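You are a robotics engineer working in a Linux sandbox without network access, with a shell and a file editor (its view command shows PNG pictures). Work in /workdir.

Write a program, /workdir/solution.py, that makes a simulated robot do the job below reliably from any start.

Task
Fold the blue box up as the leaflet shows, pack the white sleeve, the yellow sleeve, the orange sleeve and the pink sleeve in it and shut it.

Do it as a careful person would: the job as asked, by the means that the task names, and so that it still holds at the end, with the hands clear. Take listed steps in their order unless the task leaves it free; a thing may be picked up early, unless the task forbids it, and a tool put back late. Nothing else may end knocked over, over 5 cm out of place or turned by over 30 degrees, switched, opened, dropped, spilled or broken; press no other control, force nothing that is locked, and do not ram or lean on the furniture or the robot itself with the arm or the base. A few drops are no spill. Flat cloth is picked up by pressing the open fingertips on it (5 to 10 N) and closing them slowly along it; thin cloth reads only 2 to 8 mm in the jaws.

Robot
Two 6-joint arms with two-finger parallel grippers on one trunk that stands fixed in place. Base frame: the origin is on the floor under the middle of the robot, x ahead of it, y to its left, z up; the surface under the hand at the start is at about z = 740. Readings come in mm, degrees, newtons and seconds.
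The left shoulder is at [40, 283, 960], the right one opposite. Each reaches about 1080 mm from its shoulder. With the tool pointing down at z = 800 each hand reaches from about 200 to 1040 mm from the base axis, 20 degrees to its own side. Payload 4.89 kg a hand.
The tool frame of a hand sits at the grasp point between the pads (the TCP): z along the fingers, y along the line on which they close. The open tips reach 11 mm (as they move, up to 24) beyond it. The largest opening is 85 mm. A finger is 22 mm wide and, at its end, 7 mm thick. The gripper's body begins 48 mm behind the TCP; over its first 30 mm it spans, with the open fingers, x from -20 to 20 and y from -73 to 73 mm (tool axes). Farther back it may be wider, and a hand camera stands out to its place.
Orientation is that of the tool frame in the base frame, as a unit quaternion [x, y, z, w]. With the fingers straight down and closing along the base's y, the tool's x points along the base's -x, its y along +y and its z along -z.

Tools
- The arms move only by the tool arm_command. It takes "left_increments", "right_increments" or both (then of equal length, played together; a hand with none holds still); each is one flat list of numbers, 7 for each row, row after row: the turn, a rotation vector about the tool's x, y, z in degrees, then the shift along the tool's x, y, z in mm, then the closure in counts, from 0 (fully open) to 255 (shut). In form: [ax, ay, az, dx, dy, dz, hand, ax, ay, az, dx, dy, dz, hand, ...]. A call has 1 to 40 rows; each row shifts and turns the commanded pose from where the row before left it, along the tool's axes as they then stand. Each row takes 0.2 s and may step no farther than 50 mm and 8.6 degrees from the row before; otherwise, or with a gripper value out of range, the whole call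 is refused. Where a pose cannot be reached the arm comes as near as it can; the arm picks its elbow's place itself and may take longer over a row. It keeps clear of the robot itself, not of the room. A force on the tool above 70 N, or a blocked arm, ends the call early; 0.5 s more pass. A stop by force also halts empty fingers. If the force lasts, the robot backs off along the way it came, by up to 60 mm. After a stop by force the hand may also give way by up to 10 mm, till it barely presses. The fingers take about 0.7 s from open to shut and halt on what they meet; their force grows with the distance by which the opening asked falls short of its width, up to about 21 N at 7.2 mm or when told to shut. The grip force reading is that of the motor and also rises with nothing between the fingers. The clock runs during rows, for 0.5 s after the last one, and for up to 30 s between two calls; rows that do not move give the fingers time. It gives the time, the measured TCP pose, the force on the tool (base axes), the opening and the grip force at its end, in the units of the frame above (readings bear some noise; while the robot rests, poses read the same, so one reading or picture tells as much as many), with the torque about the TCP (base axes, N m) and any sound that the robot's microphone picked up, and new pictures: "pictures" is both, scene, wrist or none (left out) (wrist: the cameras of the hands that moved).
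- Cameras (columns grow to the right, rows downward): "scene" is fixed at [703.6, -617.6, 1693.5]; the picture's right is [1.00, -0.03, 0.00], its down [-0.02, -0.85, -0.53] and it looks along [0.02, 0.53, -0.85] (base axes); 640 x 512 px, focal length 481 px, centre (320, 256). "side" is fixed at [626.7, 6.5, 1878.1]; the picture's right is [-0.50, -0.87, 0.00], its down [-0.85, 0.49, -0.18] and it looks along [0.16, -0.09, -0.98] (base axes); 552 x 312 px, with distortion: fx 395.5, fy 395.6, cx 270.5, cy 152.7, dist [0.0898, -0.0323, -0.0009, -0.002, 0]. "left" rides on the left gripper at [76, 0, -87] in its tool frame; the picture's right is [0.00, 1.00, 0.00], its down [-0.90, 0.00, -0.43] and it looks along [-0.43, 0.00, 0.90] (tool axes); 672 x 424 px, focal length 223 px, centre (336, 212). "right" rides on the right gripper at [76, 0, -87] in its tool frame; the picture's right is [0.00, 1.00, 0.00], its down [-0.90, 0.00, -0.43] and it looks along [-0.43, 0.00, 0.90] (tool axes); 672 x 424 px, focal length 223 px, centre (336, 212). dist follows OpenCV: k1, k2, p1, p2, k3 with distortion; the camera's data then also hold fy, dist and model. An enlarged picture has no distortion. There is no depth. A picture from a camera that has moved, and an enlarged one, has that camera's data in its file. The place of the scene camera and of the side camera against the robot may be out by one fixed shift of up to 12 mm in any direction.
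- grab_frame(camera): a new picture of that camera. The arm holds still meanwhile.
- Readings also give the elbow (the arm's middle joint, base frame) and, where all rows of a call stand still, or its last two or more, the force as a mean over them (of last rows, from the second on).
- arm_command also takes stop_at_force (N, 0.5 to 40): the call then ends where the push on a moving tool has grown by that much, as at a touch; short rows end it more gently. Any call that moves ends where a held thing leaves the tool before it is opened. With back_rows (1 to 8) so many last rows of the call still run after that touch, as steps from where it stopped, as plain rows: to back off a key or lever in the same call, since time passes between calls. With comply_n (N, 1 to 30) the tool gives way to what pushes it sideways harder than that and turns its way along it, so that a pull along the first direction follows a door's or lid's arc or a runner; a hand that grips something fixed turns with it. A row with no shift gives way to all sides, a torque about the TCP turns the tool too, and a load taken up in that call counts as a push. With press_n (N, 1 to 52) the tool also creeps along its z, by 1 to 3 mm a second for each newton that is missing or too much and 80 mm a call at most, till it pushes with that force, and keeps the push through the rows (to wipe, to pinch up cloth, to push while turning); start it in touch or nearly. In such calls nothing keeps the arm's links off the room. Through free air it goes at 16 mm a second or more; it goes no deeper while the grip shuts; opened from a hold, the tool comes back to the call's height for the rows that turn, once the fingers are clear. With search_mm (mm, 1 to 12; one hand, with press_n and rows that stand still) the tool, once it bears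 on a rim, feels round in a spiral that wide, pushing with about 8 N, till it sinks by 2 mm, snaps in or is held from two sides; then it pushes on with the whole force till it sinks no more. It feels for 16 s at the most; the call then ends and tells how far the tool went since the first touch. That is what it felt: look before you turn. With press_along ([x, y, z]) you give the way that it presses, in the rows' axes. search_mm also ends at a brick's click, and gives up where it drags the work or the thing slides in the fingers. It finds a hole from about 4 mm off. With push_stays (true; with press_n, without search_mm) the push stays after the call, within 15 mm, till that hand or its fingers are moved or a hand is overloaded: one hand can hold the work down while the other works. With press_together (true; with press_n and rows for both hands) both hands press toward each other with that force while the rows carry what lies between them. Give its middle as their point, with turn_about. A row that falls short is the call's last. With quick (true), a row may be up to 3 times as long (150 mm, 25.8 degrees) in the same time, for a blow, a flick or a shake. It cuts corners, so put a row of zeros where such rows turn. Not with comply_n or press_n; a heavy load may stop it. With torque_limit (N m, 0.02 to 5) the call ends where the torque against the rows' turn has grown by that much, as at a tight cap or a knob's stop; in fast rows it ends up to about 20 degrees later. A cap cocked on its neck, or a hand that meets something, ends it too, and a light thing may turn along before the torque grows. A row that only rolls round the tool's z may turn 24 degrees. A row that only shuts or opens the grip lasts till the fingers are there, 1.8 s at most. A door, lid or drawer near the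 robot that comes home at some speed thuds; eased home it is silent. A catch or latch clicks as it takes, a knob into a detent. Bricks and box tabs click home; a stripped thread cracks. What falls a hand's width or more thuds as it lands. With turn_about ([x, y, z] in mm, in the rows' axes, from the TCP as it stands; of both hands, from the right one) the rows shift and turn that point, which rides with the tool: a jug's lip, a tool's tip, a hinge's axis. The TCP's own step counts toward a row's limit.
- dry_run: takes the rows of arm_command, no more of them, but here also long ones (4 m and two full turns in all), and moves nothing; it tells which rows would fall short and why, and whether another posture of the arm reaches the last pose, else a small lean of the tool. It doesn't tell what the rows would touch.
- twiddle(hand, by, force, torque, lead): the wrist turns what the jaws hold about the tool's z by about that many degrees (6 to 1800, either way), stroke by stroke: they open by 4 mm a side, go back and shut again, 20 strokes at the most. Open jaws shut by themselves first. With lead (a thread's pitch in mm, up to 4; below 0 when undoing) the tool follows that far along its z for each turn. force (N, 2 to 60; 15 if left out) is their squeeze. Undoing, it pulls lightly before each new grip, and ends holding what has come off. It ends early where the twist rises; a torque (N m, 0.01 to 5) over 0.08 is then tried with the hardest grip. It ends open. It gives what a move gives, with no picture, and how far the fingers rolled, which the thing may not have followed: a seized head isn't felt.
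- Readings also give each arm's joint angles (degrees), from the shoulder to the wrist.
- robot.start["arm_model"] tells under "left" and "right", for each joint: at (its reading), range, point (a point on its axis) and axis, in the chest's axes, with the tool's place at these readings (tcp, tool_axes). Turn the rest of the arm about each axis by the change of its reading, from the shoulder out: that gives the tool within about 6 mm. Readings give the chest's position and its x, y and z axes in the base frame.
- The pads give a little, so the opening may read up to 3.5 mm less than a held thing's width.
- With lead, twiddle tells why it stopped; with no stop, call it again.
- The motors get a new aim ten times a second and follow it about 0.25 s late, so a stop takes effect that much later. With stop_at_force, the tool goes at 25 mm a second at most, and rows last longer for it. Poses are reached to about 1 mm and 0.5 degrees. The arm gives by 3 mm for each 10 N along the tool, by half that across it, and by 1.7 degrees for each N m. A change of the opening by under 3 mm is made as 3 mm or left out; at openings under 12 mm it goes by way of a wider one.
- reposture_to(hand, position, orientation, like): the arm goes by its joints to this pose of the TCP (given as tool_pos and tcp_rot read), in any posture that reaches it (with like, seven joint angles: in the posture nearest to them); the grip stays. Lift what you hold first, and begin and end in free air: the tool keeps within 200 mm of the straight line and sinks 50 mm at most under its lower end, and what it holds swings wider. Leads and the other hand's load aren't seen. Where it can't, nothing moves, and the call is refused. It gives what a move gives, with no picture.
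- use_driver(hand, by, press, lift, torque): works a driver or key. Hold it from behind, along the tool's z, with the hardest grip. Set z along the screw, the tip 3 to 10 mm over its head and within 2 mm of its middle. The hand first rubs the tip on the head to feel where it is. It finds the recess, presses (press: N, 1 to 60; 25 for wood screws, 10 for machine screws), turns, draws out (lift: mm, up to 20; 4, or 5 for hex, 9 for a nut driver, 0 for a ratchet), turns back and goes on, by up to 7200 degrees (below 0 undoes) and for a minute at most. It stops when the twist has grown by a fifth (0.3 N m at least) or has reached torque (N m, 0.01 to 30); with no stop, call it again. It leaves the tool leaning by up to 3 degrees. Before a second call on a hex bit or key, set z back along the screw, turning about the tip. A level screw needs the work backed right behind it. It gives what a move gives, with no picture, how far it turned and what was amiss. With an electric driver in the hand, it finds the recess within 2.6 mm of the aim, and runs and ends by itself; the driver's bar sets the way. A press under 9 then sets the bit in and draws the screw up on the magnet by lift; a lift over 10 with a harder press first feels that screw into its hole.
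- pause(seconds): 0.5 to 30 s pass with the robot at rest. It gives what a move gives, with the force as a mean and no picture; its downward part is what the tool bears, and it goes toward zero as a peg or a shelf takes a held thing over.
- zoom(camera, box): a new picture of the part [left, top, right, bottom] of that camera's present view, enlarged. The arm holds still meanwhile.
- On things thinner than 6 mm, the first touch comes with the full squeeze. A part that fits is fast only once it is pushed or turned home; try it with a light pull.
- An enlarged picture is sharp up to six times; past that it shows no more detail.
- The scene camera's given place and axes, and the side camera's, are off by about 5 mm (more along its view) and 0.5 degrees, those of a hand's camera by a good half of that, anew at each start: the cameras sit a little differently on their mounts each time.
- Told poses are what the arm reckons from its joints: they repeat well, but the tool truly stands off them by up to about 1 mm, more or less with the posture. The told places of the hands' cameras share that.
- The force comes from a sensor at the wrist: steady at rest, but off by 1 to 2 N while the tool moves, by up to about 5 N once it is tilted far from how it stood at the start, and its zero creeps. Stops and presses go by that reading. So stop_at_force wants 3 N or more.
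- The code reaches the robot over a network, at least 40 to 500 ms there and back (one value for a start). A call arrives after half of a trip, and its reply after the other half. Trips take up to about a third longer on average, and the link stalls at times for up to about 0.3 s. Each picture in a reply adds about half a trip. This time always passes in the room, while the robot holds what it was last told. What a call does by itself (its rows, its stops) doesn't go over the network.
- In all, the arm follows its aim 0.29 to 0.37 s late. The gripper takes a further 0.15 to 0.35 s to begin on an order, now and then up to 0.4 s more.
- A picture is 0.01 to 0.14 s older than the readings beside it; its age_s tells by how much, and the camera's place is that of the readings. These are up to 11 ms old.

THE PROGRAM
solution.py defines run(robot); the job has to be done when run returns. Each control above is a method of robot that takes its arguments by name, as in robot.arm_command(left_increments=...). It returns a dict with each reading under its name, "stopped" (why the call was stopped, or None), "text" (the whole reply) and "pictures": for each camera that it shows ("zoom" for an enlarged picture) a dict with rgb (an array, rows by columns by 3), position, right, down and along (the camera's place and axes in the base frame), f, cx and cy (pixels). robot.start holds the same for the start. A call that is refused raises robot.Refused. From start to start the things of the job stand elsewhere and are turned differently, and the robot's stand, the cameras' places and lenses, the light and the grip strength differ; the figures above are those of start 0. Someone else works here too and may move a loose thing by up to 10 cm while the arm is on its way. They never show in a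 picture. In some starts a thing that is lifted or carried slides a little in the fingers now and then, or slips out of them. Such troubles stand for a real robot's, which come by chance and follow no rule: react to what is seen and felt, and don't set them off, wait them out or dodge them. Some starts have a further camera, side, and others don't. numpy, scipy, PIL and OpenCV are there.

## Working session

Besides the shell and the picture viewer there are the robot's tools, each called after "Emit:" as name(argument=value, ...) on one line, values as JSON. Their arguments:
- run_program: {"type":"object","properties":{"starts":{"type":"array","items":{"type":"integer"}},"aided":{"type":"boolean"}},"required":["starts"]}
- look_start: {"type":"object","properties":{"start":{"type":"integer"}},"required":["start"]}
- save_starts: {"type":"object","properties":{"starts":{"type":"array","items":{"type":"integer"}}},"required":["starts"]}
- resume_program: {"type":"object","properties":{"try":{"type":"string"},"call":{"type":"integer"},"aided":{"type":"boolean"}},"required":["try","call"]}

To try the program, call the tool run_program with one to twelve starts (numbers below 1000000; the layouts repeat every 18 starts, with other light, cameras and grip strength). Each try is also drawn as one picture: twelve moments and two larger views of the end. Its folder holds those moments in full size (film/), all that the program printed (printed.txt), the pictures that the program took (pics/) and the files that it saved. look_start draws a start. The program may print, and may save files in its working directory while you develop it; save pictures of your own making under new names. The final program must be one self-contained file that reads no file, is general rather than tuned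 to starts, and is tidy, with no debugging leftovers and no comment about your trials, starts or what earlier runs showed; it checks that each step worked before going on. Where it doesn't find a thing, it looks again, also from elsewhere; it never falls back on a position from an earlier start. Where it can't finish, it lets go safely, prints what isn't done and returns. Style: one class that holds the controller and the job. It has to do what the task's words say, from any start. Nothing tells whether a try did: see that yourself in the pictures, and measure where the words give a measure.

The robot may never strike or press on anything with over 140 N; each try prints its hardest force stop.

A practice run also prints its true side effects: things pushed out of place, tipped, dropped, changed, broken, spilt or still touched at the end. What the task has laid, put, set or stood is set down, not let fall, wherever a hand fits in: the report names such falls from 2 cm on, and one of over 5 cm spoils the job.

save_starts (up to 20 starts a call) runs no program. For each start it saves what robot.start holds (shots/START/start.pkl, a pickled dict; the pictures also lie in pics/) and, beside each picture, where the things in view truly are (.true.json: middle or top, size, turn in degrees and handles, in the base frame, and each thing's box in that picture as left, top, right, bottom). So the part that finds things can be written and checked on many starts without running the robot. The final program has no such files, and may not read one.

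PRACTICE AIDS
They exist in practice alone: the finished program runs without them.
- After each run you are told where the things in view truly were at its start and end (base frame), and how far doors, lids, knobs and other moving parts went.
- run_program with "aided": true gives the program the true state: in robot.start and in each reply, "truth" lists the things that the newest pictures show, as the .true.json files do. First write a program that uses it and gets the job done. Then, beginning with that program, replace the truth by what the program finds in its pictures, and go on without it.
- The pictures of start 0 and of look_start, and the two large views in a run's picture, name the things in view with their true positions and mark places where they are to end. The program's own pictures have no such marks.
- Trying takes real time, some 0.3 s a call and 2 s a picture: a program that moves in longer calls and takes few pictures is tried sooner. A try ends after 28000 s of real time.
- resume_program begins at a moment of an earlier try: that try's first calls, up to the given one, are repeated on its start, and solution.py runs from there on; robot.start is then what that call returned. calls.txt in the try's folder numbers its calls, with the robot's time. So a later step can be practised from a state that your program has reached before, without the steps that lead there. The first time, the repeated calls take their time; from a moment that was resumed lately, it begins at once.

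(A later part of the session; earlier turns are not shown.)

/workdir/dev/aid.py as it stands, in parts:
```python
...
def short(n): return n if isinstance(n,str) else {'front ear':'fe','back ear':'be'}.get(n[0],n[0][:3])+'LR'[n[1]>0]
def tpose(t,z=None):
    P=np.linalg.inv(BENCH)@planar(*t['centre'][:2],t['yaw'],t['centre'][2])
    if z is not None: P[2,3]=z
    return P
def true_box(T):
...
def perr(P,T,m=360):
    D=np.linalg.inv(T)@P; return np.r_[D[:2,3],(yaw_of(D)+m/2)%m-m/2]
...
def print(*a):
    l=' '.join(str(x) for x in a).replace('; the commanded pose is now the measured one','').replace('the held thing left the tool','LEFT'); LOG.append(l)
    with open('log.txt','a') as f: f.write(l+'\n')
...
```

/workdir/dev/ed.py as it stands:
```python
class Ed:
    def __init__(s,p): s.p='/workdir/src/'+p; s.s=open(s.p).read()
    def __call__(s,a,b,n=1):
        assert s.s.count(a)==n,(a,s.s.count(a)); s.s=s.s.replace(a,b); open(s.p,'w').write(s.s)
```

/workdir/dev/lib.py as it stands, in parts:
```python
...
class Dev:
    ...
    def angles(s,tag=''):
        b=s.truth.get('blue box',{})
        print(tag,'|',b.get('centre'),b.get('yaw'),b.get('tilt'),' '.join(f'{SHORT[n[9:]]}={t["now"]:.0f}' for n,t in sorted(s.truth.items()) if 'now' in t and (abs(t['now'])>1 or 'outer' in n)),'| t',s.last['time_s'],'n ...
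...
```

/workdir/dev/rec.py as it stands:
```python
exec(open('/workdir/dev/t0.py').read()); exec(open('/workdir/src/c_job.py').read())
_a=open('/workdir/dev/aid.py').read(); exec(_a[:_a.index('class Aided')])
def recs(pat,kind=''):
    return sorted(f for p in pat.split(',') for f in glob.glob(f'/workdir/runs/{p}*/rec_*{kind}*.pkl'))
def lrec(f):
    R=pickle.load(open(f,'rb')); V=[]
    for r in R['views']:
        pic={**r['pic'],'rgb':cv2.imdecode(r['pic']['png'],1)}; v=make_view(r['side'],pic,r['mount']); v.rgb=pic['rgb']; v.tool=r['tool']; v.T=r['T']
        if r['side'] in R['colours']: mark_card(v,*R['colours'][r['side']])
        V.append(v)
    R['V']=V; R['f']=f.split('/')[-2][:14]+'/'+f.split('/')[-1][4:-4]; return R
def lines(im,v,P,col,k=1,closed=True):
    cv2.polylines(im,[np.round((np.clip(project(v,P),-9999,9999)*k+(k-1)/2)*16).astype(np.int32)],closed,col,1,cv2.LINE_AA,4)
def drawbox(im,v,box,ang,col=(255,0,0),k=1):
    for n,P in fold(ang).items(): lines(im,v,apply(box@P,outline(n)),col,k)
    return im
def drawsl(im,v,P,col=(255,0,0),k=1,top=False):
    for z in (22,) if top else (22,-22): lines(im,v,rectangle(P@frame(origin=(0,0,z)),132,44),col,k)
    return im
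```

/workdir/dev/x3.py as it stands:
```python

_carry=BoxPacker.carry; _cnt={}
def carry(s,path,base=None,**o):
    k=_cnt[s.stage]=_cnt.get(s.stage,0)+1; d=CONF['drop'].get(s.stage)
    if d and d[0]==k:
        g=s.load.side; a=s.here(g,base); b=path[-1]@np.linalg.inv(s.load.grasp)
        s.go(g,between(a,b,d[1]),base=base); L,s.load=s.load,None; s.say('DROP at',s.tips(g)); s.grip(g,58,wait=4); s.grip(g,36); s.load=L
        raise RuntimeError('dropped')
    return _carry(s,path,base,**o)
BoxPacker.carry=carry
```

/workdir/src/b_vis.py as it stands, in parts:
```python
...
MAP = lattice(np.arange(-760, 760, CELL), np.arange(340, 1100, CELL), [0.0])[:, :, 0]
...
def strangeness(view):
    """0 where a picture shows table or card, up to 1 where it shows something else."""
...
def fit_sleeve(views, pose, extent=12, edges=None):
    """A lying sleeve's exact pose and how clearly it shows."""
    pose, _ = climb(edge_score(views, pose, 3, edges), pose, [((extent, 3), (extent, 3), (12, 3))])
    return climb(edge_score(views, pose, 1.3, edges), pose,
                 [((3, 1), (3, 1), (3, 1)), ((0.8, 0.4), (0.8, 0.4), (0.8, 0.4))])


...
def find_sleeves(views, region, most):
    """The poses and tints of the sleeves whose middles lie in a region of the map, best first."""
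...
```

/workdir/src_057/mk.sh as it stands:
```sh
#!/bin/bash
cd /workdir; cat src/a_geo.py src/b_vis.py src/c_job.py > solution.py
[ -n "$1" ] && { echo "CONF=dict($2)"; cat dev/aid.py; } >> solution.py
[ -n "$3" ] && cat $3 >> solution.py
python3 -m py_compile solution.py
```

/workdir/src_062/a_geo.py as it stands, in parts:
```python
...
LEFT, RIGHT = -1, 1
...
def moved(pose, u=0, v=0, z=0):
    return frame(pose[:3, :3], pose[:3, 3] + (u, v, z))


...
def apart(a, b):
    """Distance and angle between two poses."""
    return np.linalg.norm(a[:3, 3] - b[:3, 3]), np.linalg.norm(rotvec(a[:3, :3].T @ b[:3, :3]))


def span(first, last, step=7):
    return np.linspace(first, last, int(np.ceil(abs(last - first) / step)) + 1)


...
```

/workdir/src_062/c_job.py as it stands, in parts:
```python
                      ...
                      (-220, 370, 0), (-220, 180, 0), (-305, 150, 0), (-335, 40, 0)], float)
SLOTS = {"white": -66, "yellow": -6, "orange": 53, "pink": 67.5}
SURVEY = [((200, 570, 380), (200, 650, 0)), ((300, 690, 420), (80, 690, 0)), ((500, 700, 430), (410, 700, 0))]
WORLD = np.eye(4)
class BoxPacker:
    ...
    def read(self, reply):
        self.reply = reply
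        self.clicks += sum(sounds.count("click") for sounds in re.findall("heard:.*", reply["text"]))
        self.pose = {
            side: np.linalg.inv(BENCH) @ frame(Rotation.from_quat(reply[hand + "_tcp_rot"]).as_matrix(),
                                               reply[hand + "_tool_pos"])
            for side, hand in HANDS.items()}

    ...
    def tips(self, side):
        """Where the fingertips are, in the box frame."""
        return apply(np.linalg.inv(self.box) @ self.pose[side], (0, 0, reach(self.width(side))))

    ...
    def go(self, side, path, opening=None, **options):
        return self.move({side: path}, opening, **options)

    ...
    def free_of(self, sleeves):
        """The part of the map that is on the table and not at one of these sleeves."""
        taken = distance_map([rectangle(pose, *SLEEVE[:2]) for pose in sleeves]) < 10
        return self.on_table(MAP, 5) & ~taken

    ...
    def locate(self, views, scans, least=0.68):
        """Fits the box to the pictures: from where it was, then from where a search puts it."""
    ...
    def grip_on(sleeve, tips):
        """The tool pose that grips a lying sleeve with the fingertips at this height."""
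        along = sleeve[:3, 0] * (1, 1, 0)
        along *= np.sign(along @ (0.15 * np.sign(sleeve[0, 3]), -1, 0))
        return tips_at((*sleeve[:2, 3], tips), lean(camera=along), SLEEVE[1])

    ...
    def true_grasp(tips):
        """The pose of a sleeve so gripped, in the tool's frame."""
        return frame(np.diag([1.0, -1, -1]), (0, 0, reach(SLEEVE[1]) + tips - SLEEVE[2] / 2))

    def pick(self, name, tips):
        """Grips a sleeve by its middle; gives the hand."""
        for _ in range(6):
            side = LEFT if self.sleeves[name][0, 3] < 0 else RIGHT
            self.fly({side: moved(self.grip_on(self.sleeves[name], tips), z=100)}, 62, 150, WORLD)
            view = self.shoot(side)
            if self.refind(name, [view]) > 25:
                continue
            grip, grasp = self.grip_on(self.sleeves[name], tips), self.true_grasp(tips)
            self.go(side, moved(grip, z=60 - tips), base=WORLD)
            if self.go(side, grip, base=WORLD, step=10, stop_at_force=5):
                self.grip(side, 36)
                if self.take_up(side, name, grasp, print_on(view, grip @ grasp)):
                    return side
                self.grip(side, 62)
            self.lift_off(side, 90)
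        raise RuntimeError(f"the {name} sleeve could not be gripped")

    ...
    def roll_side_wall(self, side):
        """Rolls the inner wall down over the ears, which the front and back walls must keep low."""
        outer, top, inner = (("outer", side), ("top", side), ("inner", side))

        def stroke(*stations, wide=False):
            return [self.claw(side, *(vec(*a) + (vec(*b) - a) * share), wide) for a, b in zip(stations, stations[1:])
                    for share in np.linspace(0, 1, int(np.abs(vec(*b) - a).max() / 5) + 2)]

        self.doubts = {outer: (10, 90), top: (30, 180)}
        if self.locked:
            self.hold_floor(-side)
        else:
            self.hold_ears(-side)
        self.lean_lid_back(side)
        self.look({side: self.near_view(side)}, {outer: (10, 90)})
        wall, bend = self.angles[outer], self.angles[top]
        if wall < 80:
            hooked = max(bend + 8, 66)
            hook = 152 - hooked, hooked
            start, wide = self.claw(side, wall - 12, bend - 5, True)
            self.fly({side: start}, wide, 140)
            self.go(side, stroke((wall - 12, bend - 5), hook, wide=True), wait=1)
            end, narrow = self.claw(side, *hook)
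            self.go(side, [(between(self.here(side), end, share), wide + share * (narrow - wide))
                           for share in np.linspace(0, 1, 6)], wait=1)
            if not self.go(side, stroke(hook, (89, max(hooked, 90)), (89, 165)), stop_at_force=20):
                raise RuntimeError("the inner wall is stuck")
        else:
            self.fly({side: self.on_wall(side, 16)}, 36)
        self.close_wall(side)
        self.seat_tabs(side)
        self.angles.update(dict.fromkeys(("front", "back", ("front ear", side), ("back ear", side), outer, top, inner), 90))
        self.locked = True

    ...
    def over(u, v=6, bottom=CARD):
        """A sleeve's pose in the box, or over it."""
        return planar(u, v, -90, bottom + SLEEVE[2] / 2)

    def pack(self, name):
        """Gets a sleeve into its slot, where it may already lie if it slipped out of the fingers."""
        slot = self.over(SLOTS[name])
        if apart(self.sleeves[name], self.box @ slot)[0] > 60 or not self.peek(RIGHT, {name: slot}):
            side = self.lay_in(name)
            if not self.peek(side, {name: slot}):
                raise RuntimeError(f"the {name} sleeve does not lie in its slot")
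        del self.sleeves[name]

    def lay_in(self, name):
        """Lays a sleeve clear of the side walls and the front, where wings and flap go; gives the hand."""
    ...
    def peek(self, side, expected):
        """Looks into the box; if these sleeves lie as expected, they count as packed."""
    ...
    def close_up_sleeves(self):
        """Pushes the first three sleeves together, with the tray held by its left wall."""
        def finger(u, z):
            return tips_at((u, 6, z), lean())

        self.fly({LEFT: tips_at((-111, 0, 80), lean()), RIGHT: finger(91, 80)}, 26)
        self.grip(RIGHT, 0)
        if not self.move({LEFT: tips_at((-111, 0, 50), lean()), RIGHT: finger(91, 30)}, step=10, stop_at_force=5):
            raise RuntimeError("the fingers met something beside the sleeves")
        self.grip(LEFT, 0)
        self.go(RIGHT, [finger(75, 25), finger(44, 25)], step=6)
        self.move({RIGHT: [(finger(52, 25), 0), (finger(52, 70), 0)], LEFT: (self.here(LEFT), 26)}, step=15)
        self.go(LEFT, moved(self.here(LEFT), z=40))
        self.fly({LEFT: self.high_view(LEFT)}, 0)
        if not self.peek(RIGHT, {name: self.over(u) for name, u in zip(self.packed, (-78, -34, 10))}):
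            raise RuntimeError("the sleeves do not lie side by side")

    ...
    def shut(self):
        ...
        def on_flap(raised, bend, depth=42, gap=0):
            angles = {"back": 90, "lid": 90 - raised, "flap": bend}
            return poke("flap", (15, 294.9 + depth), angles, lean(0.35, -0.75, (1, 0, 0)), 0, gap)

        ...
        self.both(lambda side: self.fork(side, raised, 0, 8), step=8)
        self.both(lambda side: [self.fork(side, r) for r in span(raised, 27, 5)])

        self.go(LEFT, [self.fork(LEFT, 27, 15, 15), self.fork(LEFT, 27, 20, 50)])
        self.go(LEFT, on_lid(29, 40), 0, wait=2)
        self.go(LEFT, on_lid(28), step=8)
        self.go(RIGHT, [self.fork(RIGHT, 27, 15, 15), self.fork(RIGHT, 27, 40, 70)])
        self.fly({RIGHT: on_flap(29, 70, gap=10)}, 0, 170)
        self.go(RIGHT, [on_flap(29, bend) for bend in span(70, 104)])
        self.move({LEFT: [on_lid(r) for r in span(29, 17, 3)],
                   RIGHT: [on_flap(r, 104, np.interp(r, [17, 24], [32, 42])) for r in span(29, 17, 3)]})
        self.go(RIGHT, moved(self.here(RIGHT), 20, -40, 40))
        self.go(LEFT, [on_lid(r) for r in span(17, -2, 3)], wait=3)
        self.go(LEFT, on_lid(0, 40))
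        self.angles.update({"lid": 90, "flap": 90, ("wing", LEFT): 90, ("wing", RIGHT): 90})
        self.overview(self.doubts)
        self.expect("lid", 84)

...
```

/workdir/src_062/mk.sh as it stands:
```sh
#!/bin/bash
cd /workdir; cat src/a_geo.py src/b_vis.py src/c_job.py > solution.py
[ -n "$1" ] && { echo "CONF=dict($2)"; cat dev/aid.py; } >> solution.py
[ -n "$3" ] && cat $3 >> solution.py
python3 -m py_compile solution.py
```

View /workdir/dev/v.png

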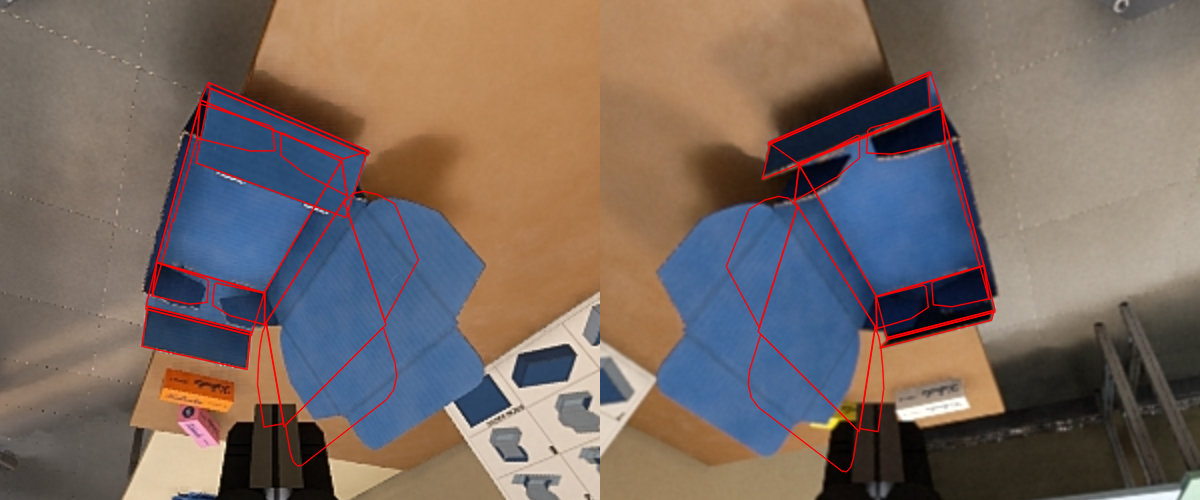

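```bash
cd /workdir && python3 - <<'E'
import sys; sys.path.insert(0,'dev')
from ed import Ed
rep=Ed('c_job.py')
rep("""        self.doubts = {outer: (10, 90), top: (30, 180)}
        if self.locked:""","""        self.doubts = {"back": (54, 90), "front": (66, 90), outer: (10, 90), top: (30, 180)}
        if self.locked:""")
rep("""            if not self.go(side, stroke(hook, (89, max(hooked, 90)), (89, 165)), stop_at_force=20):
                raise""","""            self.go(side, stroke(hook, (89, max(hooked, 90)), (89, 165)), stop_at_force=20)
            if self.tips(side)[2] > 28:
                raise""")
rep("""for bend in span(70, 104)])""","""for bend in span(70, 111)])""")
rep("""on_flap(r, 104, np.interp""","""on_flap(r, 111, np.interp""")
rep("""span(17, -2, 3)], wait=3)""","""span(17, -2, 3)], wait=3, stop_at_force=12)""")
E
cat > dev/t40.py <<'E'
exec(open('/workdir/dev/rec.py').read())
for k in ('028','030','031'):
    R=lrec(f'/workdir/runs/063_start49/rec_10_{k}_locate.pkl'); B,ang=true_box(R['T'])
    j=BoxPacker.__new__(BoxPacker); j.box=R['box']; j.angles=dict(R['angles']); j.locked=False
    ok=j.locate(R['V'],{"back": (54, 90), "front": (66, 90),**R['scans']}); print(ok,perr(j.box,B),{short(k):round(x) for k,x in j.angles.items()})
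E
python3 dev/t40.py
```

```text
True [-1.5  0.6 -0.4] {'lid': -11, 'back': 68, 'front': 82, 'feR': 87, 'beR': 86, 'feL': 86, 'beL': 87, 'outL': 51, 'topL': 85, 'outR': 38, 'topR': 51}
True [-0.6  0.4 -0.2] {'lid': -11, 'back': 67, 'front': 82, 'feR': 87, 'beR': 86, 'feL': 86, 'beL': 87, 'outL': 50, 'topL': 86, 'outR': 38, 'topR': 51}
True [-1.6  0.5 -0.6] {'lid': -11, 'back': 67, 'front': 82, 'feR': 87, 'beR': 86, 'feL': 86, 'beL': 87, 'outL': 51, 'topL': 84, 'outR': 38, 'topR': 51}
```

```bash
cd /workdir && python3 - <<'E'
import sys; sys.path.insert(0,'dev')
from ed import Ed
rep=Ed('c_job.py')
rep('''        """Grips a sleeve by its middle; gives the hand."""
''','''        """Grips a sleeve by its middle, and only by its top if it has slipped into the box; gives the hand."""
''')
rep('''            grip, grasp = self.grip_on(self.sleeves[name], tips), self.true_grasp(tips)
            self.go(side, moved(grip, z=60 - tips), base=WORLD)
''','''            in_box = self.locked and apart(self.sleeves[name], self.box)[0] < 110
            height, opening = (33, 52) if in_box else (tips, 62)
            grip, grasp = self.grip_on(self.sleeves[name], height), self.true_grasp(height)
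            self.go(side, moved(grip, z=(75 if in_box else 60) - height), opening, base=WORLD)
''')
rep('''                    return side
                self.grip(side, 62)
''','''                    return side
                self.grip(side, opening)
''')
rep('''        """Gets a sleeve into its slot, where it may already lie if it slipped out of the fingers."""
        slot = self.over(SLOTS[name])
        if apart(self.sleeves[name], self.box @ slot)[0] > 60 or not self.peek(RIGHT, {name: slot}):
            side = self.lay_in(name)
            if not self.peek(side, {name: slot}):
                raise RuntimeError(f"the {name} sleeve does not lie in its slot")
        del self.sleeves[name]
''','''        if not self.peek(self.lay_in(name), {name: self.over(SLOTS[name])}):
            raise RuntimeError(f"the {name} sleeve does not lie in its slot")
        del self.sleeves[name]
''')
E
dev/callat.sh 063_start46 13; src/mk.sh aid "fix=0,state=('063_start46',13),drop={13:(3,0.15),14:(3,0.3),15:(2,0.85),17:(3,0.1)},trace=1,at=(21,)" dev/x3.py
```

```text
t=651.6
349:349 651.6 s pause
350:350 651.8 s grab_frame
```

Emit:
resume_program(try="063_start46", call=351, aided=true)

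```text
start 46: the program ran to its end; ended at 1207 s after 367 calls; force stops 0; side effects: full sleeve was dropped, not set down; full sleeve was dropped, not set down; white sleeve was let fall 7 cm into its place; pink sleeve was let fall 6 cm into its place; picture: runs/066_start46/film.png
truly, at the start (base frame, mm): blue box middle [656.0, -57.0, 741.0], turned -142.0 degrees; white sleeve middle [620.0, 231.0, 762.0], turned 56.0 degrees; blue box inside top [659.0, -60.0, 742.0], turned -142.0 degrees; yellow sleeve middle [562.0, 367.0, 762.0], turned 153.0 degrees; orange sleeve middle [525.0, -336.0, 762.0], turned -60.0 degrees; pink sleeve middle [640.0, -444.0, 762.0], turned 178.0 degrees; blue box left front ear middle [707.0, 118.0, 741.0], turned to -0.0 degrees (shut 90.0, open 0.0); blue box front wall middle [590.0, 30.0, 741.0], turned to 0.0 degrees (shut 90.0, open 0.0); blue box right lid wing middle [690.0, -311.0, 741.0], turned to 0.0 degrees (shut 90.0, open 0.0); blue box right back ear middle [606.0, -232.0, 741.0], turned to 0.0 degrees (shut 90.0, open 0.0); blue box left outer wall middle [771.0, 31.0, 741.0], turned to 0.0 degrees (shut 90.0, open 0.0); blue box left wall top middle [797.0, 51.0, 741.0], turned to 0.0 degrees (shut 90.0, open 0.0); blue box left inner wall middle [823.0, 72.0, 741.0], turned to 0.0 degrees (shut 90.0, open 0.0); blue box lid middle [789.0, -230.0, 741.0], turned to 0.0 degrees (shut 90.0, open 0.0); blue box right inner wall middle [489.0, -185.0, 741.0], turned to 0.0 degrees (shut 90.0, open 0.0); blue box right wall top middle [516.0, -165.0, 741.0], turned to 0.0 degrees (shut 90.0, open 0.0)
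truly, at the end (base frame, mm): blue box middle [621.0, 0.0, 741.0], turned -90.0 degrees; white sleeve middle [627.0, 78.0, 764.0], turned 1.0 degrees; blue box inside top [625.0, 0.0, 742.0], turned -90.0 degrees; yellow sleeve middle [627.0, 34.0, 764.0], turned -179.0 degrees; orange sleeve middle [627.0, -10.0, 764.0], turned 1.0 degrees; pink sleeve middle [622.0, -68.0, 764.0], turned 179.0 degrees; blue box right lid wing middle [717.0, -128.0, 883.0], turned to 1.1 degrees (shut 90.0, open 0.0); blue box left lid wing middle [715.0, 130.0, 883.0], turned to 0.1 degrees (shut 90.0, open 0.0); blue box tuck flap middle [736.0, 1.0, 982.0], turned to -0.0 degrees (shut 90.0, open 0.0); blue box right wall top middle [622.0, -111.0, 803.0], turned to 90.7 degrees (shut 90.0, open 0.0); blue box left wall top middle [620.0, 111.0, 803.0], turned to 87.4 degrees (shut 90.0, open 0.0); blue box lid middle [715.0, 1.0, 879.0], turned to -10.7 degrees (shut 90.0, open 0.0); blue box right front ear middle [579.0, -111.0, 770.0], turned to 89.7 degrees (shut 90.0, open 0.0); blue box right outer wall middle [622.0, -113.0, 772.0], turned to 89.6 degrees (shut 90.0, open 0.0); blue box left front ear middle [578.0, 111.0, 770.0], turned to 89.7 degrees (shut 90.0, open 0.0); blue box left outer wall middle [620.0, 114.0, 772.0], turned to 89.6 degrees (shut 90.0, open 0.0)
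truly, parts that move: blue box left front ear turns from 90 (shut) to 0 (open) degrees: -0 at the start, -11.2 to 160.7 on the way, 89.7 at the end; blue box front wall turns from 90 (shut) to 0 (open) degrees: 0 at the start, 0 to 143.5 on the way, 90.5 at the end; blue box right lid wing turns from 90 (shut) to 0 (open) degrees: 0 at the start, 0 to 1.9 on the way, 1.1 at the end; blue box right back ear turns from 90 (shut) to 0 (open) degrees: 0 at the start, -6.6 to 156.5 on the way, 89.7 at the end; blue box left outer wall turns from 90 (shut) to 0 (open) degrees: 0 at the start, -0.1 to 89.9 on the way, 89.6 at the end; blue box left wall top turns from 90 (shut) to 0 (open) degrees: 0 at the start, -0.3 to 99.9 on the way, 87.4 at the end; blue box left inner wall turns from 90 (shut) to 0 (open) degrees: 0 at the start, -0.2 to 107 on the way, 92 at the end; blue box lid turns from 90 (shut) to 0 (open) degrees: 0 at the start, -27.7 to 9.4 on the way, -10.7 at the end
Could not pack the pink sleeve: the pink sleeve could not be gripped.
```

```bash
cd /workdir && d=$(ls -d runs/066*); sed -E 's/ +/ /g' $d/log.txt | cut -c1-170
```

```text
13 pack the white sleeve 652.0
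 [673] box [ -0. 621. 0.] err [-1. 0. -0.7] 
 [678] DROP at [-65.2 -1.6 90.5]
Could not pack the white sleeve: dropped.
 [695] box [ -0. 621. 0.] err [ 0.1 2.4 -0. ] 
 [717] box [ 0. 621. 0.] err [-0.7 -0.3 -0.7] 
 [740] packed w [-66. 5. 0.] [-66. 7. -0.]
14 pack the yellow sleeve 740.2
 [761] box [ 0. 621. 0.] err [-0.7 0.1 -0.7] 
 [766] DROP at [-6.4 0.5 76.9]
Could not pack the yellow sleeve: dropped.
 [783] box [ 0. 621. 0.] err [ 0.2 2.5 -0.1] 
 [792] ! stopped in row 5 (left hand): touch on the row's line, as far along as the tool got
 [816] box [ 0. 621. 0.] err [-0.9 0.3 -0.8] 
 [840] packed w [-66. 5. 0.] [-69. 7. -0.] y [-6. 5. 0.] [-7. 7. -2.]
15 pack the orange sleeve 839.6
 [862] box [ 0. 621. 0.] err [ 0.4 -0.4 0.5] 
 [865] DROP at [ 88.3 -4.8 101.1]
Could not pack the orange sleeve: dropped.
 [882] box [ 0. 621. 0.] err [-0.4 2.5 -0.2] 
 [888] refind orange 21 err [-1. 0. 0.] 
 [905] box [ 0. 621. 0.] err [ 0.7 -0.5 0.5] 
 [929] packed w [-66. 5. 0.] [-69. 6. -0.] y [-6. 5. 0.] [-9. 8. -2.] o [53. 5. 0.] [53. 6. 1.]
16 make room for the last sleeve 928.9
 [955] packed w [-78. 6. -1.] [-78. 7. 1.] y [-33. 9. -1.] [-34. 7. 1.] o [10. 5. -1.] [10. 5. 1.]
17 pack the pink sleeve 955.4
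 [976] box [ 0. 621. 0.] err [ 0.6 -0.4 0.6] 
 [981] DROP at [67.2 -2.1 99.5]
Could not pack the pink sleeve: dropped.
 [998] box [ 0. 621. 0.] err [-0.1 2.4 -0.2] 
 [1008] ! stopped in row 5 (right hand): touch on the row's line, as far along as the tool got
 [1017] ! stopped in row 5 (right hand): touch on the row's line, as far along as the tool got
 [1027] ! stopped in row 5 (right hand): touch on the row's line, as far along as the tool got
 [1037] ! stopped in row 5 (right hand): touch on the row's line, as far along as the tool got
 [1047] ! stopped in row 5 (right hand): touch on the row's line, as far along as the tool got
 [1056] ! stopped in row 5 (right hand): touch on the row's line, as far along as the tool got
Could not pack the pink sleeve: the pink sleeve could not be gripped.
 [1068] box [ 0. 621. 0.] err [ 0. 2.2 -0.2] 
 [1078] ! stopped in row 5 (right hand): touch on the row's line, as far along as the tool got
 [1088] ! stopped in row 5 (right hand): touch on the row's line, as far along as the tool got
 [1097] ! stopped in row 5 (right hand): touch on the row's line, as far along as the tool got
 [1107] ! stopped in row 5 (right hand): touch on the row's line, as far along as the tool got
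 [1117] ! stopped in row 5 (right hand): touch on the row's line, as far along as the tool got
 [1127] ! stopped in row 5 (right hand): touch on the row's line, as far along as the tool got
Could not pack the pink sleeve: the pink sleeve could not be gripped.
 [1139] box [ 0. 621. 0.] err [-0.2 2.2 -0.2] 
 [1148] ! stopped in row 5 (right hand): touch on the row's line, as far along as the tool got
 [1159] ! stopped in row 5 (right hand): touch on the row's line, as far along as the tool got
 [1168] ! stopped in row 5 (right hand): touch on the row's line, as far along as the tool got
 [1178] ! stopped in row 5 (right hand): touch on the row's line, as far along as the tool got
 [1188] ! stopped in row 5 (right hand): touch on the row's line, as far along as the tool got
 [1197] ! stopped in row 5 (right hand): touch on the row's line, as far along as the tool got
Could not pack the pink sleeve: the pink sleeve could not be gripped.
```

```bash
cd /workdir && python3 - <<'E'
import sys; sys.path.insert(0,'dev')
from ed import Ed
rep=Ed('c_job.py')
rep('''        if not self.peek(self.lay_in(name), {name: self.over(SLOTS[name])}):
            raise RuntimeError(f"the {name} sleeve does not lie in its slot")
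        del self.sleeves[name]
''','''        """Gets a sleeve into its slot, where it may already lie if it slipped out of the fingers."""
        slot = self.over(SLOTS[name])
        if apart(self.sleeves[name], self.box @ slot)[0] > 60 or not self.peek(RIGHT, {name: slot}):
            side = self.lay_in(name)
            if not self.peek(side, {name: slot}):
                raise RuntimeError(f"the {name} sleeve does not lie in its slot")
        del self.sleeves[name]
''')
E
src/mk.sh aid "fix=0,state=('063_start46',13),drop={13:(2,0.85),14:(2,0.8),15:(2,0.75),17:(3,0.1)},trace=2,at=(21,)" dev/x3.py
```

```text
(no output)
```

Emit:
resume_program(try="063_start46", call=351, aided=true)

```text
start 46: the program ran to its end; ended at 831 s after 114 calls; force stops 0; side effects: full sleeve was dropped, not set down; white sleeve was let fall 8 cm into its place; yellow sleeve was let fall 3 cm into its place; picture: runs/067_start46/film.png
truly, at the start (base frame, mm): blue box middle [656.0, -57.0, 741.0], turned -142.0 degrees; white sleeve middle [620.0, 231.0, 762.0], turned 56.0 degrees; blue box inside top [659.0, -60.0, 742.0], turned -142.0 degrees; yellow sleeve middle [562.0, 367.0, 762.0], turned 153.0 degrees; orange sleeve middle [525.0, -336.0, 762.0], turned -60.0 degrees; pink sleeve middle [640.0, -444.0, 762.0], turned 178.0 degrees; blue box left front ear middle [707.0, 118.0, 741.0], turned to -0.0 degrees (shut 90.0, open 0.0); blue box front wall middle [590.0, 30.0, 741.0], turned to 0.0 degrees (shut 90.0, open 0.0); blue box right lid wing middle [690.0, -311.0, 741.0], turned to 0.0 degrees (shut 90.0, open 0.0); blue box right back ear middle [606.0, -232.0, 741.0], turned to 0.0 degrees (shut 90.0, open 0.0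); blue box left outer wall middle [771.0, 31.0, 741.0], turned to 0.0 degrees (shut 90.0, open 0.0); blue box left wall top middle [797.0, 51.0, 741.0], turned to 0.0 degrees (shut 90.0, open 0.0); blue box left inner wall middle [823.0, 72.0, 741.0], turned to 0.0 degrees (shut 90.0, open 0.0); blue box lid middle [789.0, -230.0, 741.0], turned to 0.0 degrees (shut 90.0, open 0.0); blue box right inner wall middle [489.0, -185.0, 741.0], turned to 0.0 degrees (shut 90.0, open 0.0); blue box right wall top middle [516.0, -165.0, 741.0], turned to 0.0 degrees (shut 90.0, open 0.0)
truly, at the end (base frame, mm): blue box middle [690.0, -11.0, 741.0], turned -58.0 degrees; white sleeve middle [646.0, 51.0, 764.0], turned 31.0 degrees; blue box inside top [694.0, -9.0, 742.0], turned -58.0 degrees; yellow sleeve middle [654.0, 41.0, 808.0], turned -148.0 degrees; orange sleeve middle [514.0, -515.0, 762.0], turned -60.0 degrees; pink sleeve middle [640.0, -444.0, 762.0], turned 178.0 degrees; blue box right lid wing middle [841.0, -70.0, 882.0], turned to 1.1 degrees (shut 90.0, open 0.0); blue box left lid wing middle [706.0, 150.0, 882.0], turned to 0.1 degrees (shut 90.0, open 0.0); blue box tuck flap middle [793.0, 52.0, 981.0], turned to -0.0 degrees (shut 90.0, open 0.0); blue box right wall top middle [749.0, -106.0, 803.0], turned to 90.7 degrees (shut 90.0, open 0.0); blue box left wall top middle [632.0, 83.0, 803.0], turned to 88.3 degrees (shut 90.0, open 0.0); blue box lid middle [773.0, 40.0, 878.0], turned to -11.7 degrees (shut 90.0, open 0.0); blue box right outer wall middle [750.0, -108.0, 772.0], turned to 89.6 degrees (shut 90.0, open 0.0); blue box right inner wall middle [747.0, -103.0, 772.0], turned to 88.6 degrees (shut 90.0, open 0.0); blue box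 left outer wall middle [631.0, 85.0, 772.0], turned to 89.6 degrees (shut 90.0, open 0.0); blue box left inner wall middle [633.0, 81.0, 773.0], turned to 91.1 degrees (shut 90.0, open 0.0)
truly, parts that move: blue box left front ear turns from 90 (shut) to 0 (open) degrees: -0 at the start, -0 to 89.7 on the way, 89.7 at the end; blue box front wall turns from 90 (shut) to 0 (open) degrees: 0 at the start, 0 to 90.6 on the way, 90.5 at the end; blue box right lid wing turns from 90 (shut) to 0 (open) degrees: 0 at the start, 0 to 1.1 on the way, 1.1 at the end; blue box right back ear turns from 90 (shut) to 0 (open) degrees: 0 at the start, 0 to 0 on the way, 0 at the end; blue box left outer wall turns from 90 (shut) to 0 (open) degrees: 0 at the start, 0 to 89.6 on the way, 89.6 at the end; blue box left wall top turns from 90 (shut) to 0 (open) degrees: 0 at the start, 0 to 88.3 on the way, 88.3 at the end; blue box left inner wall turns from 90 (shut) to 0 (open) degrees: 0 at the start, 0 to 91.1 on the way, 91.1 at the end; blue box lid turns from 90 (shut) to 0 (open) degrees: 0 at the start, -17.2 to 0 on the way, -11.7 at the end
Could not pack the yellow sleeve: a sleeve was not found.
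```

```bash
cd /workdir && d=$(ls -d runs/067*); sed -E 's/ +/ /g' $d/log.txt | grep -v " box \[" | cut -c1-170 | uniq | head -70
```

```text
13 pack the white sleeve 652.0
 [675] DROP at [-99.7 -7.3 100.6]
Could not pack the white sleeve: dropped.
 [703] packed w [-76. -7. -0.] [-76. -5. -1.]
14 pack the yellow sleeve 702.6
 [707] refind yellow 1 err [ 3. -0.1 -0.6] 
 [726] DROP at [-62.9 -6.3 100.9]
Could not pack the yellow sleeve: dropped.
 [756] PEEK FAIL w [-76. -7. -0.] [-76. -5. -1.]
 [760] refind yellow 66 err [-63.4 10. 5.8] BAD
 [763] refind yellow 53 err [-101.2 -26.7 53.2] BAD
 [767] MOVED yellow [616. 62. 808.] [654. 41. 808.]
 [777] NAMES FAIL a sleeve was not found
Could not pack the yellow sleeve: a sleeve was not found.
 [802] NAMES FAIL a sleeve was not found
Could not pack the yellow sleeve: a sleeve was not found.
 [827] NAMES FAIL a sleeve was not found
Could not pack the yellow sleeve: a sleeve was not found.
```

```bash
cd /workdir && for d in runs/05[3-7]_* runs/063_*; do [ -f $d/log.txt ] && awk -v d=${d##*/} '/^[0-9]+ /{st=$1} /grasp|LEFT/{gsub(/ +/," "); print d, st, substr($0,1,150)}' $d/log.txt; done | head -40
```

```text
053_start19 1  [27] grasp none 36.0
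053_start20 1  [39] grasp True [ 4. 0. 11.1] -2 true [-2.7 0.4 14. ] 0 BAD
053_start20 1  [47] grasp True [ 4. 0. 11.1] -2 true [-2.6 -0.1 13.4] 2 BAD
053_start20 1  [54] grasp True [-0.9 0. 14.3] 0 true [-2.5 -0.1 13.9] 2 
053_start22 1  [28] grasp True [ 4. 0. 11.1] -2 true [ 0.6 -0.5 13.9] 0 
053_start22 1  [30] grasp True [ 1.1 0. 13.2] 0 true [ 0.4 -0.4 13.7] 0 
053_start24 1  [32] grasp True [ 4. 0. 11.1] -2 true [-0.3 -0.4 13.8] 0 BAD
053_start24 1  [36] grasp True [6.9 0. 9. ] -2 true [-0.5 -0.6 14.5] 2 BAD
053_start24 1  [41] grasp True [ 2.1 0. 13.2] 0 true [-0.3 0. 13.9] 2 
053_start24 13  [558] grasp True [ 4. 0. 17.1] -2 true [-1.4 -0.3 19.9] 0 BAD
053_start24 13  [564] grasp True [-0.9 0. 20.3] 0 true [-1.4 0.6 20. ] 2 
053_start24 13  [573] grasp True [ 3.1 0. 17.3] -2 true [-1.2 -0.1 20.5] 0 BAD
053_start24 13  [578] grasp True [ 3.1 0. 17.3] -2 true [-1.2 -0.4 20.7] 2 BAD
053_start24 17  [717] grasp True [ 4. 0. 22.1] -2 true [-0.8 -0.6 26.4] 0 BAD
053_start24 17  [724] grasp True [ 4. 0. 22.1] -2 true [-1.3 0.2 25.8] 0 BAD
053_start24 17  [735] grasp True [ 4. 0. 22.1] -2 true [-2. 0. 25.9] 2 BAD
053_start24 17  [743] grasp True [-0.9 0. 25.3] 0 true [-1.4 -0.1 26. ] 2 
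053_start25 1  [45] grasp True [-1. 0. 17.1] 0 true [-0.9 -0.2 17.5] 0 
053_start25 14  [698] grasp True [ 3. 0. 19.1] -2 true [-1.2 0.1 21.3] 0 BAD
053_start25 14  [709] grasp True [ 3. 0. 19.1] -2 true [-1.7 -0. 21.3] 1 BAD
053_start25 14  [719] grasp True [ 0.1 0. 22.2] 0 true [-0.9 0.4 20.7] 2 
053_start25 17  [847] grasp True [ 4. 0. 22.1] -2 true [ 0.2 -0.1 25.6] 0 BAD
053_start25 17  [851] grasp True [ 0.1 0. 25.3] 0 true [ 0. -0.3 25.8] 0 
053_start28 1  [33] grasp True [ 4. 0. 10.1] -2 true [-2.1 0.7 13.7] 0 BAD
053_start28 1  [37] grasp True [ 4. 0. 10.1] -2 true [-1.4 0.2 13.7] 0 BAD
053_start28 1  [44] grasp True [ 4. 0. 10.1] -2 true [-1.8 0.1 13.8] 2 BAD
053_start28 1  [51] grasp True [ 4. 0. 10.1] -2 true [-1.7 0. 13.4] 2 BAD
053_start28 17  [857] grasp True [ 3. 0. 24.1] -2 true [-1. 0.2 26.4] 0 BAD
053_start28 17  [861] grasp True [ 0.1 0. 26.2] 0 true [-0.8 -0. 26.8] 0 
053_start28 17  [868] grasp True [ 4.1 0. 23.2] -2 true [-0.5 0.6 26. ] 0 BAD
053_start28 17  [874] grasp True [ 0.2 0. 26.4] 0 true [-0.8 0. 26.5] 2 
057_start29 1  [28] grasp True [-5. 0. 20.1] 2 true [-1.5 -0.3 14.5] 0 BAD
057_start29 1  [35] grasp True [-10.2 0. 25. ] 4 true [-1.8 -0.2 14.9] 0 BAD
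057_start29 1  [43] grasp True [-15.4 0. 28.6] 6 true [-1. 0.4 14.7] 4 BAD
057_start29 1  [49] grasp True [-19.8 0. 32.2] 10 true [-1. -0.3 14.9] 6 BAD
057_start29 1  [69] grasp none 35.6
057_start29 13  [687] grasp True [-3. 0. 23.1] 2 true [-1.7 0.1 20.6] 0 
057_start29 14  [717] grasp True [-2. 0. 24.1] 2 true [-1.5 0.8 20.7] 0 
057_start29 14  [720] grasp True [-2. 0. 24.1] 2 true [-1.4 -0.1 20.6] 0 BAD
057_start29 14  [731] grasp True [-2. 0. 24.1] 2 true [-1.4 0.6 20.6] 2 BAD
```

```bash
cd /workdir && cat > dev/t41.py <<'E'
import glob,re,numpy as np
for d in sorted(glob.glob('/workdir/runs/05[3-7]_*')+glob.glob('/workdir/runs/063_*')):
    try: L=open(d+'/log.txt').read().split('\n')
    except: continue
    st=None; seen=set()
    for l in L:
        m=re.match(r'(\d+) \w',l)
        if m: st=int(m.group(1)); continue
        m=re.search(r'\[(\d+)\] grasp.*true \[(.*?)\]',l)
        if m:
            z=float(m.group(2).split()[2]); z0={1:14.1,17:26.1}.get(st,20.1)
            if z-z0>2.5 and (st,round(z/3)) not in seen: seen.add((st,round(z/3))); print(d[-11:],st,m.group(1),'slide',round(z-z0,1),'depth left',round(44-(z-0.1)))
        if 'grasp none' in l or 'LEFT' in l: print(d[-11:],st,l[:90])
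E
python3 dev/t41.py
```

```text
053_start19 1   [27] grasp none 36.0
053_start25 1 45 slide 3.4 depth left 27
057_start29 1   [69] grasp none 35.6
057_start33 1   [30] grasp none 36.4
057_start34 1 32 slide 21.9 depth left 8
057_start36 15 828 slide 6.7 depth left 17
057_start37 17   [752] grasp none 35.9
057_start41 1 76 slide 17.7 depth left 12
057_start44 14   [628] ! stopped in row 4 (left hand): LEFT
057_start44 14 Could not pack the yellow sleeve: a move was stopped: stopped in row 4 (left hand): LEFT.
```

```bash
cd /workdir && python3 - <<'E'
import sys; sys.path.insert(0,'dev')
from ed import Ed
rep=Ed('c_job.py')
rep('''SLOTS = {"white": -66, "yellow": -6, "orange": 53, "pink": 67.5}''','''SLOTS = {"white": -5, "yellow": -65, "orange": 54, "pink": 67.5}''')
rep('''        if not self.peek(RIGHT, {name: self.over(u) for name, u in zip(self.packed, (-78, -34, 10))}):
''','''        row = zip(sorted(self.packed, key=SLOTS.get), (-78, -34, 10))
        if not self.peek(RIGHT, {name: self.over(u) for name, u in row}):
''')
E
src/mk.sh aid "fix=0,state=('063_start46',13),drop={13:(2,0.8),15:(2,0.75),17:(3,0.1)},trace=2,at=(21,)" dev/x3.py
```

```text
(no output)
```

Emit:
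resume_program(try="063_start46", call=351, aided=true)

```text
start 46: the program ran to its end; ended at 957 s after 207 calls; force stops 0; side effects: full sleeve was dropped, not set down; orange sleeve was let fall 7 cm into its place; picture: runs/068_start46/film.png
truly, at the start (base frame, mm): blue box middle [656.0, -57.0, 741.0], turned -142.0 degrees; white sleeve middle [620.0, 231.0, 762.0], turned 56.0 degrees; blue box inside top [659.0, -60.0, 742.0], turned -142.0 degrees; yellow sleeve middle [562.0, 367.0, 762.0], turned 153.0 degrees; orange sleeve middle [525.0, -336.0, 762.0], turned -60.0 degrees; pink sleeve middle [640.0, -444.0, 762.0], turned 178.0 degrees; blue box left front ear middle [707.0, 118.0, 741.0], turned to -0.0 degrees (shut 90.0, open 0.0); blue box front wall middle [590.0, 30.0, 741.0], turned to 0.0 degrees (shut 90.0, open 0.0); blue box right lid wing middle [690.0, -311.0, 741.0], turned to 0.0 degrees (shut 90.0, open 0.0); blue box right back ear middle [606.0, -232.0, 741.0], turned to 0.0 degrees (shut 90.0, open 0.0); blue box left outer wall middle [771.0, 31.0, 741.0], turned to 0.0 degrees (shut 90.0, open 0.0); blue box left wall top middle [797.0, 51.0, 741.0], turned to 0.0 degrees (shut 90.0, open 0.0); blue box left inner wall middle [823.0, 72.0, 741.0], turned to 0.0 degrees (shut 90.0, open 0.0); blue box lid middle [789.0, -230.0, 741.0], turned to 0.0 degrees (shut 90.0, open 0.0); blue box right inner wall middle [489.0, -185.0, 741.0], turned to 0.0 degrees (shut 90.0, open 0.0); blue box right wall top middle [516.0, -165.0, 741.0], turned to 0.0 degrees (shut 90.0, open 0.0)
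truly, at the end (base frame, mm): blue box middle [621.0, 1.0, 741.0], turned -90.0 degrees; white sleeve middle [627.0, 6.0, 764.0], turned -1.0 degrees; blue box inside top [625.0, 1.0, 742.0], turned -90.0 degrees; yellow sleeve middle [631.0, 66.0, 764.0], turned 179.0 degrees; orange sleeve middle [618.0, -149.0, 762.0], turned 1.0 degrees; pink sleeve middle [640.0, -444.0, 762.0], turned 178.0 degrees; blue box right lid wing middle [716.0, -128.0, 883.0], turned to 1.1 degrees (shut 90.0, open 0.0); blue box left lid wing middle [716.0, 130.0, 883.0], turned to 0.1 degrees (shut 90.0, open 0.0); blue box tuck flap middle [737.0, 1.0, 982.0], turned to -0.0 degrees (shut 90.0, open 0.0); blue box left wall top middle [621.0, 112.0, 803.0], turned to 88.2 degrees (shut 90.0, open 0.0); blue box right wall top middle [621.0, -110.0, 803.0], turned to 90.7 degrees (shut 90.0, open 0.0); blue box lid middle [716.0, 1.0, 879.0], turned to -10.7 degrees (shut 90.0, open 0.0); blue box left outer wall middle [621.0, 114.0, 772.0], turned to 89.6 degrees (shut 90.0, open 0.0); blue box right outer wall middle [621.0, -113.0, 772.0], turned to 89.6 degrees (shut 90.0, open 0.0); blue box left inner wall middle [621.0, 109.0, 773.0], turned to 91.1 degrees (shut 90.0, open 0.0); blue box right inner wall middle [621.0, -108.0, 772.0], turned to 88.6 degrees (shut 90.0, open 0.0)
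truly, parts that move: blue box left front ear turns from 90 (shut) to 0 (open) degrees: -0 at the start, -0 to 89.7 on the way, 89.7 at the end; blue box front wall turns from 90 (shut) to 0 (open) degrees: 0 at the start, 0 to 90.6 on the way, 90.5 at the end; blue box right lid wing turns from 90 (shut) to 0 (open) degrees: 0 at the start, 0 to 1.1 on the way, 1.1 at the end; blue box right back ear turns from 90 (shut) to 0 (open) degrees: 0 at the start, 0 to 89.7 on the way, 89.7 at the end; blue box left outer wall turns from 90 (shut) to 0 (open) degrees: 0 at the start, 0 to 89.6 on the way, 89.6 at the end; blue box left wall top turns from 90 (shut) to 0 (open) degrees: 0 at the start, 0 to 88.2 on the way, 88.2 at the end; blue box left inner wall turns from 90 (shut) to 0 (open) degrees: 0 at the start, 0 to 91.1 on the way, 91.1 at the end; blue box lid turns from 90 (shut) to 0 (open) degrees: 0 at the start, -10.7 to 0 on the way, -10.7 at the end
Could not pack the orange sleeve: a sleeve was not found.
```

```bash
cd /workdir && d=$(ls -d runs/068*); sed -E 's/ +/ /g' $d/log.txt | grep -v " box \[" | cut -c1-170 | uniq | head -70
```

```text
13 pack the white sleeve 652.0
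 [675] DROP at [-61.5 -7.3 100.3]
Could not pack the white sleeve: dropped.
 [703] PEEK FAIL
 [749] packed w [-5. 6. 0.] [-7. 6. -1.]
14 pack the yellow sleeve 748.8
 [753] refind yellow 1 err [ 3. -0.1 -0.6] 
 [782] ! stopped in row 4 (left hand): touch on the row's line, as far along as the tool got
 [794] packed w [-5. 6. 0.] [-5. 6. -1.] y [-63. 7. -1.] [-65. 10. -1.]
15 pack the orange sleeve 793.6
 [819] DROP at [112.4 -4.4 99.9]
Could not pack the orange sleeve: dropped.
 [842] refind orange 35 err [-3. 1.1 -0.4] 
 [845] refind orange 49 err [44.3 14.6 -1. ] BAD
 [858] NAMES FAIL a sleeve was not found
Could not pack the orange sleeve: a sleeve was not found.
 [870] refind orange 11 err [37.6 5.4 8. ] BAD
 [873] ! stopped in row 2 (right hand): touch on the row's line, as far along as the tool got
 [888] NAMES FAIL a sleeve was not found
Could not pack the orange sleeve: a sleeve was not found.
 [910] sleeves o [-0.7 -1.3 0.2] p [1.6 0.7 0.4]
 [910] refind orange LOST
 [916] refind orange 30 err [ 26.8 -12.3 39. ] BAD
 [920] refind orange 46 err [70. 2.1 16.4] BAD
 [934] sleeves o [-0.6 0.1 1.4] p [1.4 0.4 0.4]
 [934] refind orange LOST
 [940] refind orange 48 err [45.3 13.3 -3.2] BAD
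 [954] NAMES FAIL a sleeve was not found
Could not pack the orange sleeve: a sleeve was not found.
```

```bash
cd /workdir && cat > dev/t42.py <<'E'
exec(open('/workdir/dev/rec.py').read())
from PIL import Image
F=[f for f in recs('068','refind') if 'rec_15' in f][1:4]; ims=[]
for f in F:
    R=lrec(f); v=R['V'][0]; P=tpose(R['T']['orange sleeve']); im=v.rgb.copy()
    j=BoxPacker.__new__(BoxPacker); j.box=R['box']; j.table=R['table']; j.packed=R['packed']
    old=R['sleeves']['orange']; others=[R['sleeves']['pink']]+[j.box@p for p in j.packed.values()]
    region=j.free_of(others)&(np.linalg.norm(MAP-old[:3,3],axis=-1)<140)
    fd=find_sleeves([v],region,3); print(R['f'],perr(old,P,180),[(perr(p,P,180),t.round(2).tolist()) for p,t in fd],'true clarity',fit_sleeve([v],P,3)[1])
    for p,t in fd: drawsl(im,v,p)
    st=np.nan_to_num(strangeness(v),nan=0.5); ims.append(np.vstack([im[:330,112:560],np.repeat(np.uint8(st*255)[:330,112:560,None],3,2)]))
Image.fromarray(np.hstack(ims)).save('dev/v.png')
E
python3 dev/t42.py
```

```text
068_start46/15_063_refind [-2.6 36.5 -0.7] [(array([-3. ,  1.1, -0.4]), [0.5099999904632568, -1.3300000429153442]), (array([68.4, 10.6, -2.6]), [0.2199999988079071, -0.15000000596046448]), (array([ 87.3, -32.1, -58.2]), [0.20999999344348907, -0.1899999976158142])] true clarity 0.49015160137674185
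068_start46/15_064_refind [-3.   1.1 -0.4] [(array([44.3, 14.6, -1. ]), [0.2800000011920929, -0.41999998688697815])] true clarity 0.4419859981939977
068_start46/15_065_refind [44.3 14.6 -1. ] [] true clarity 0.4490464193824722
```

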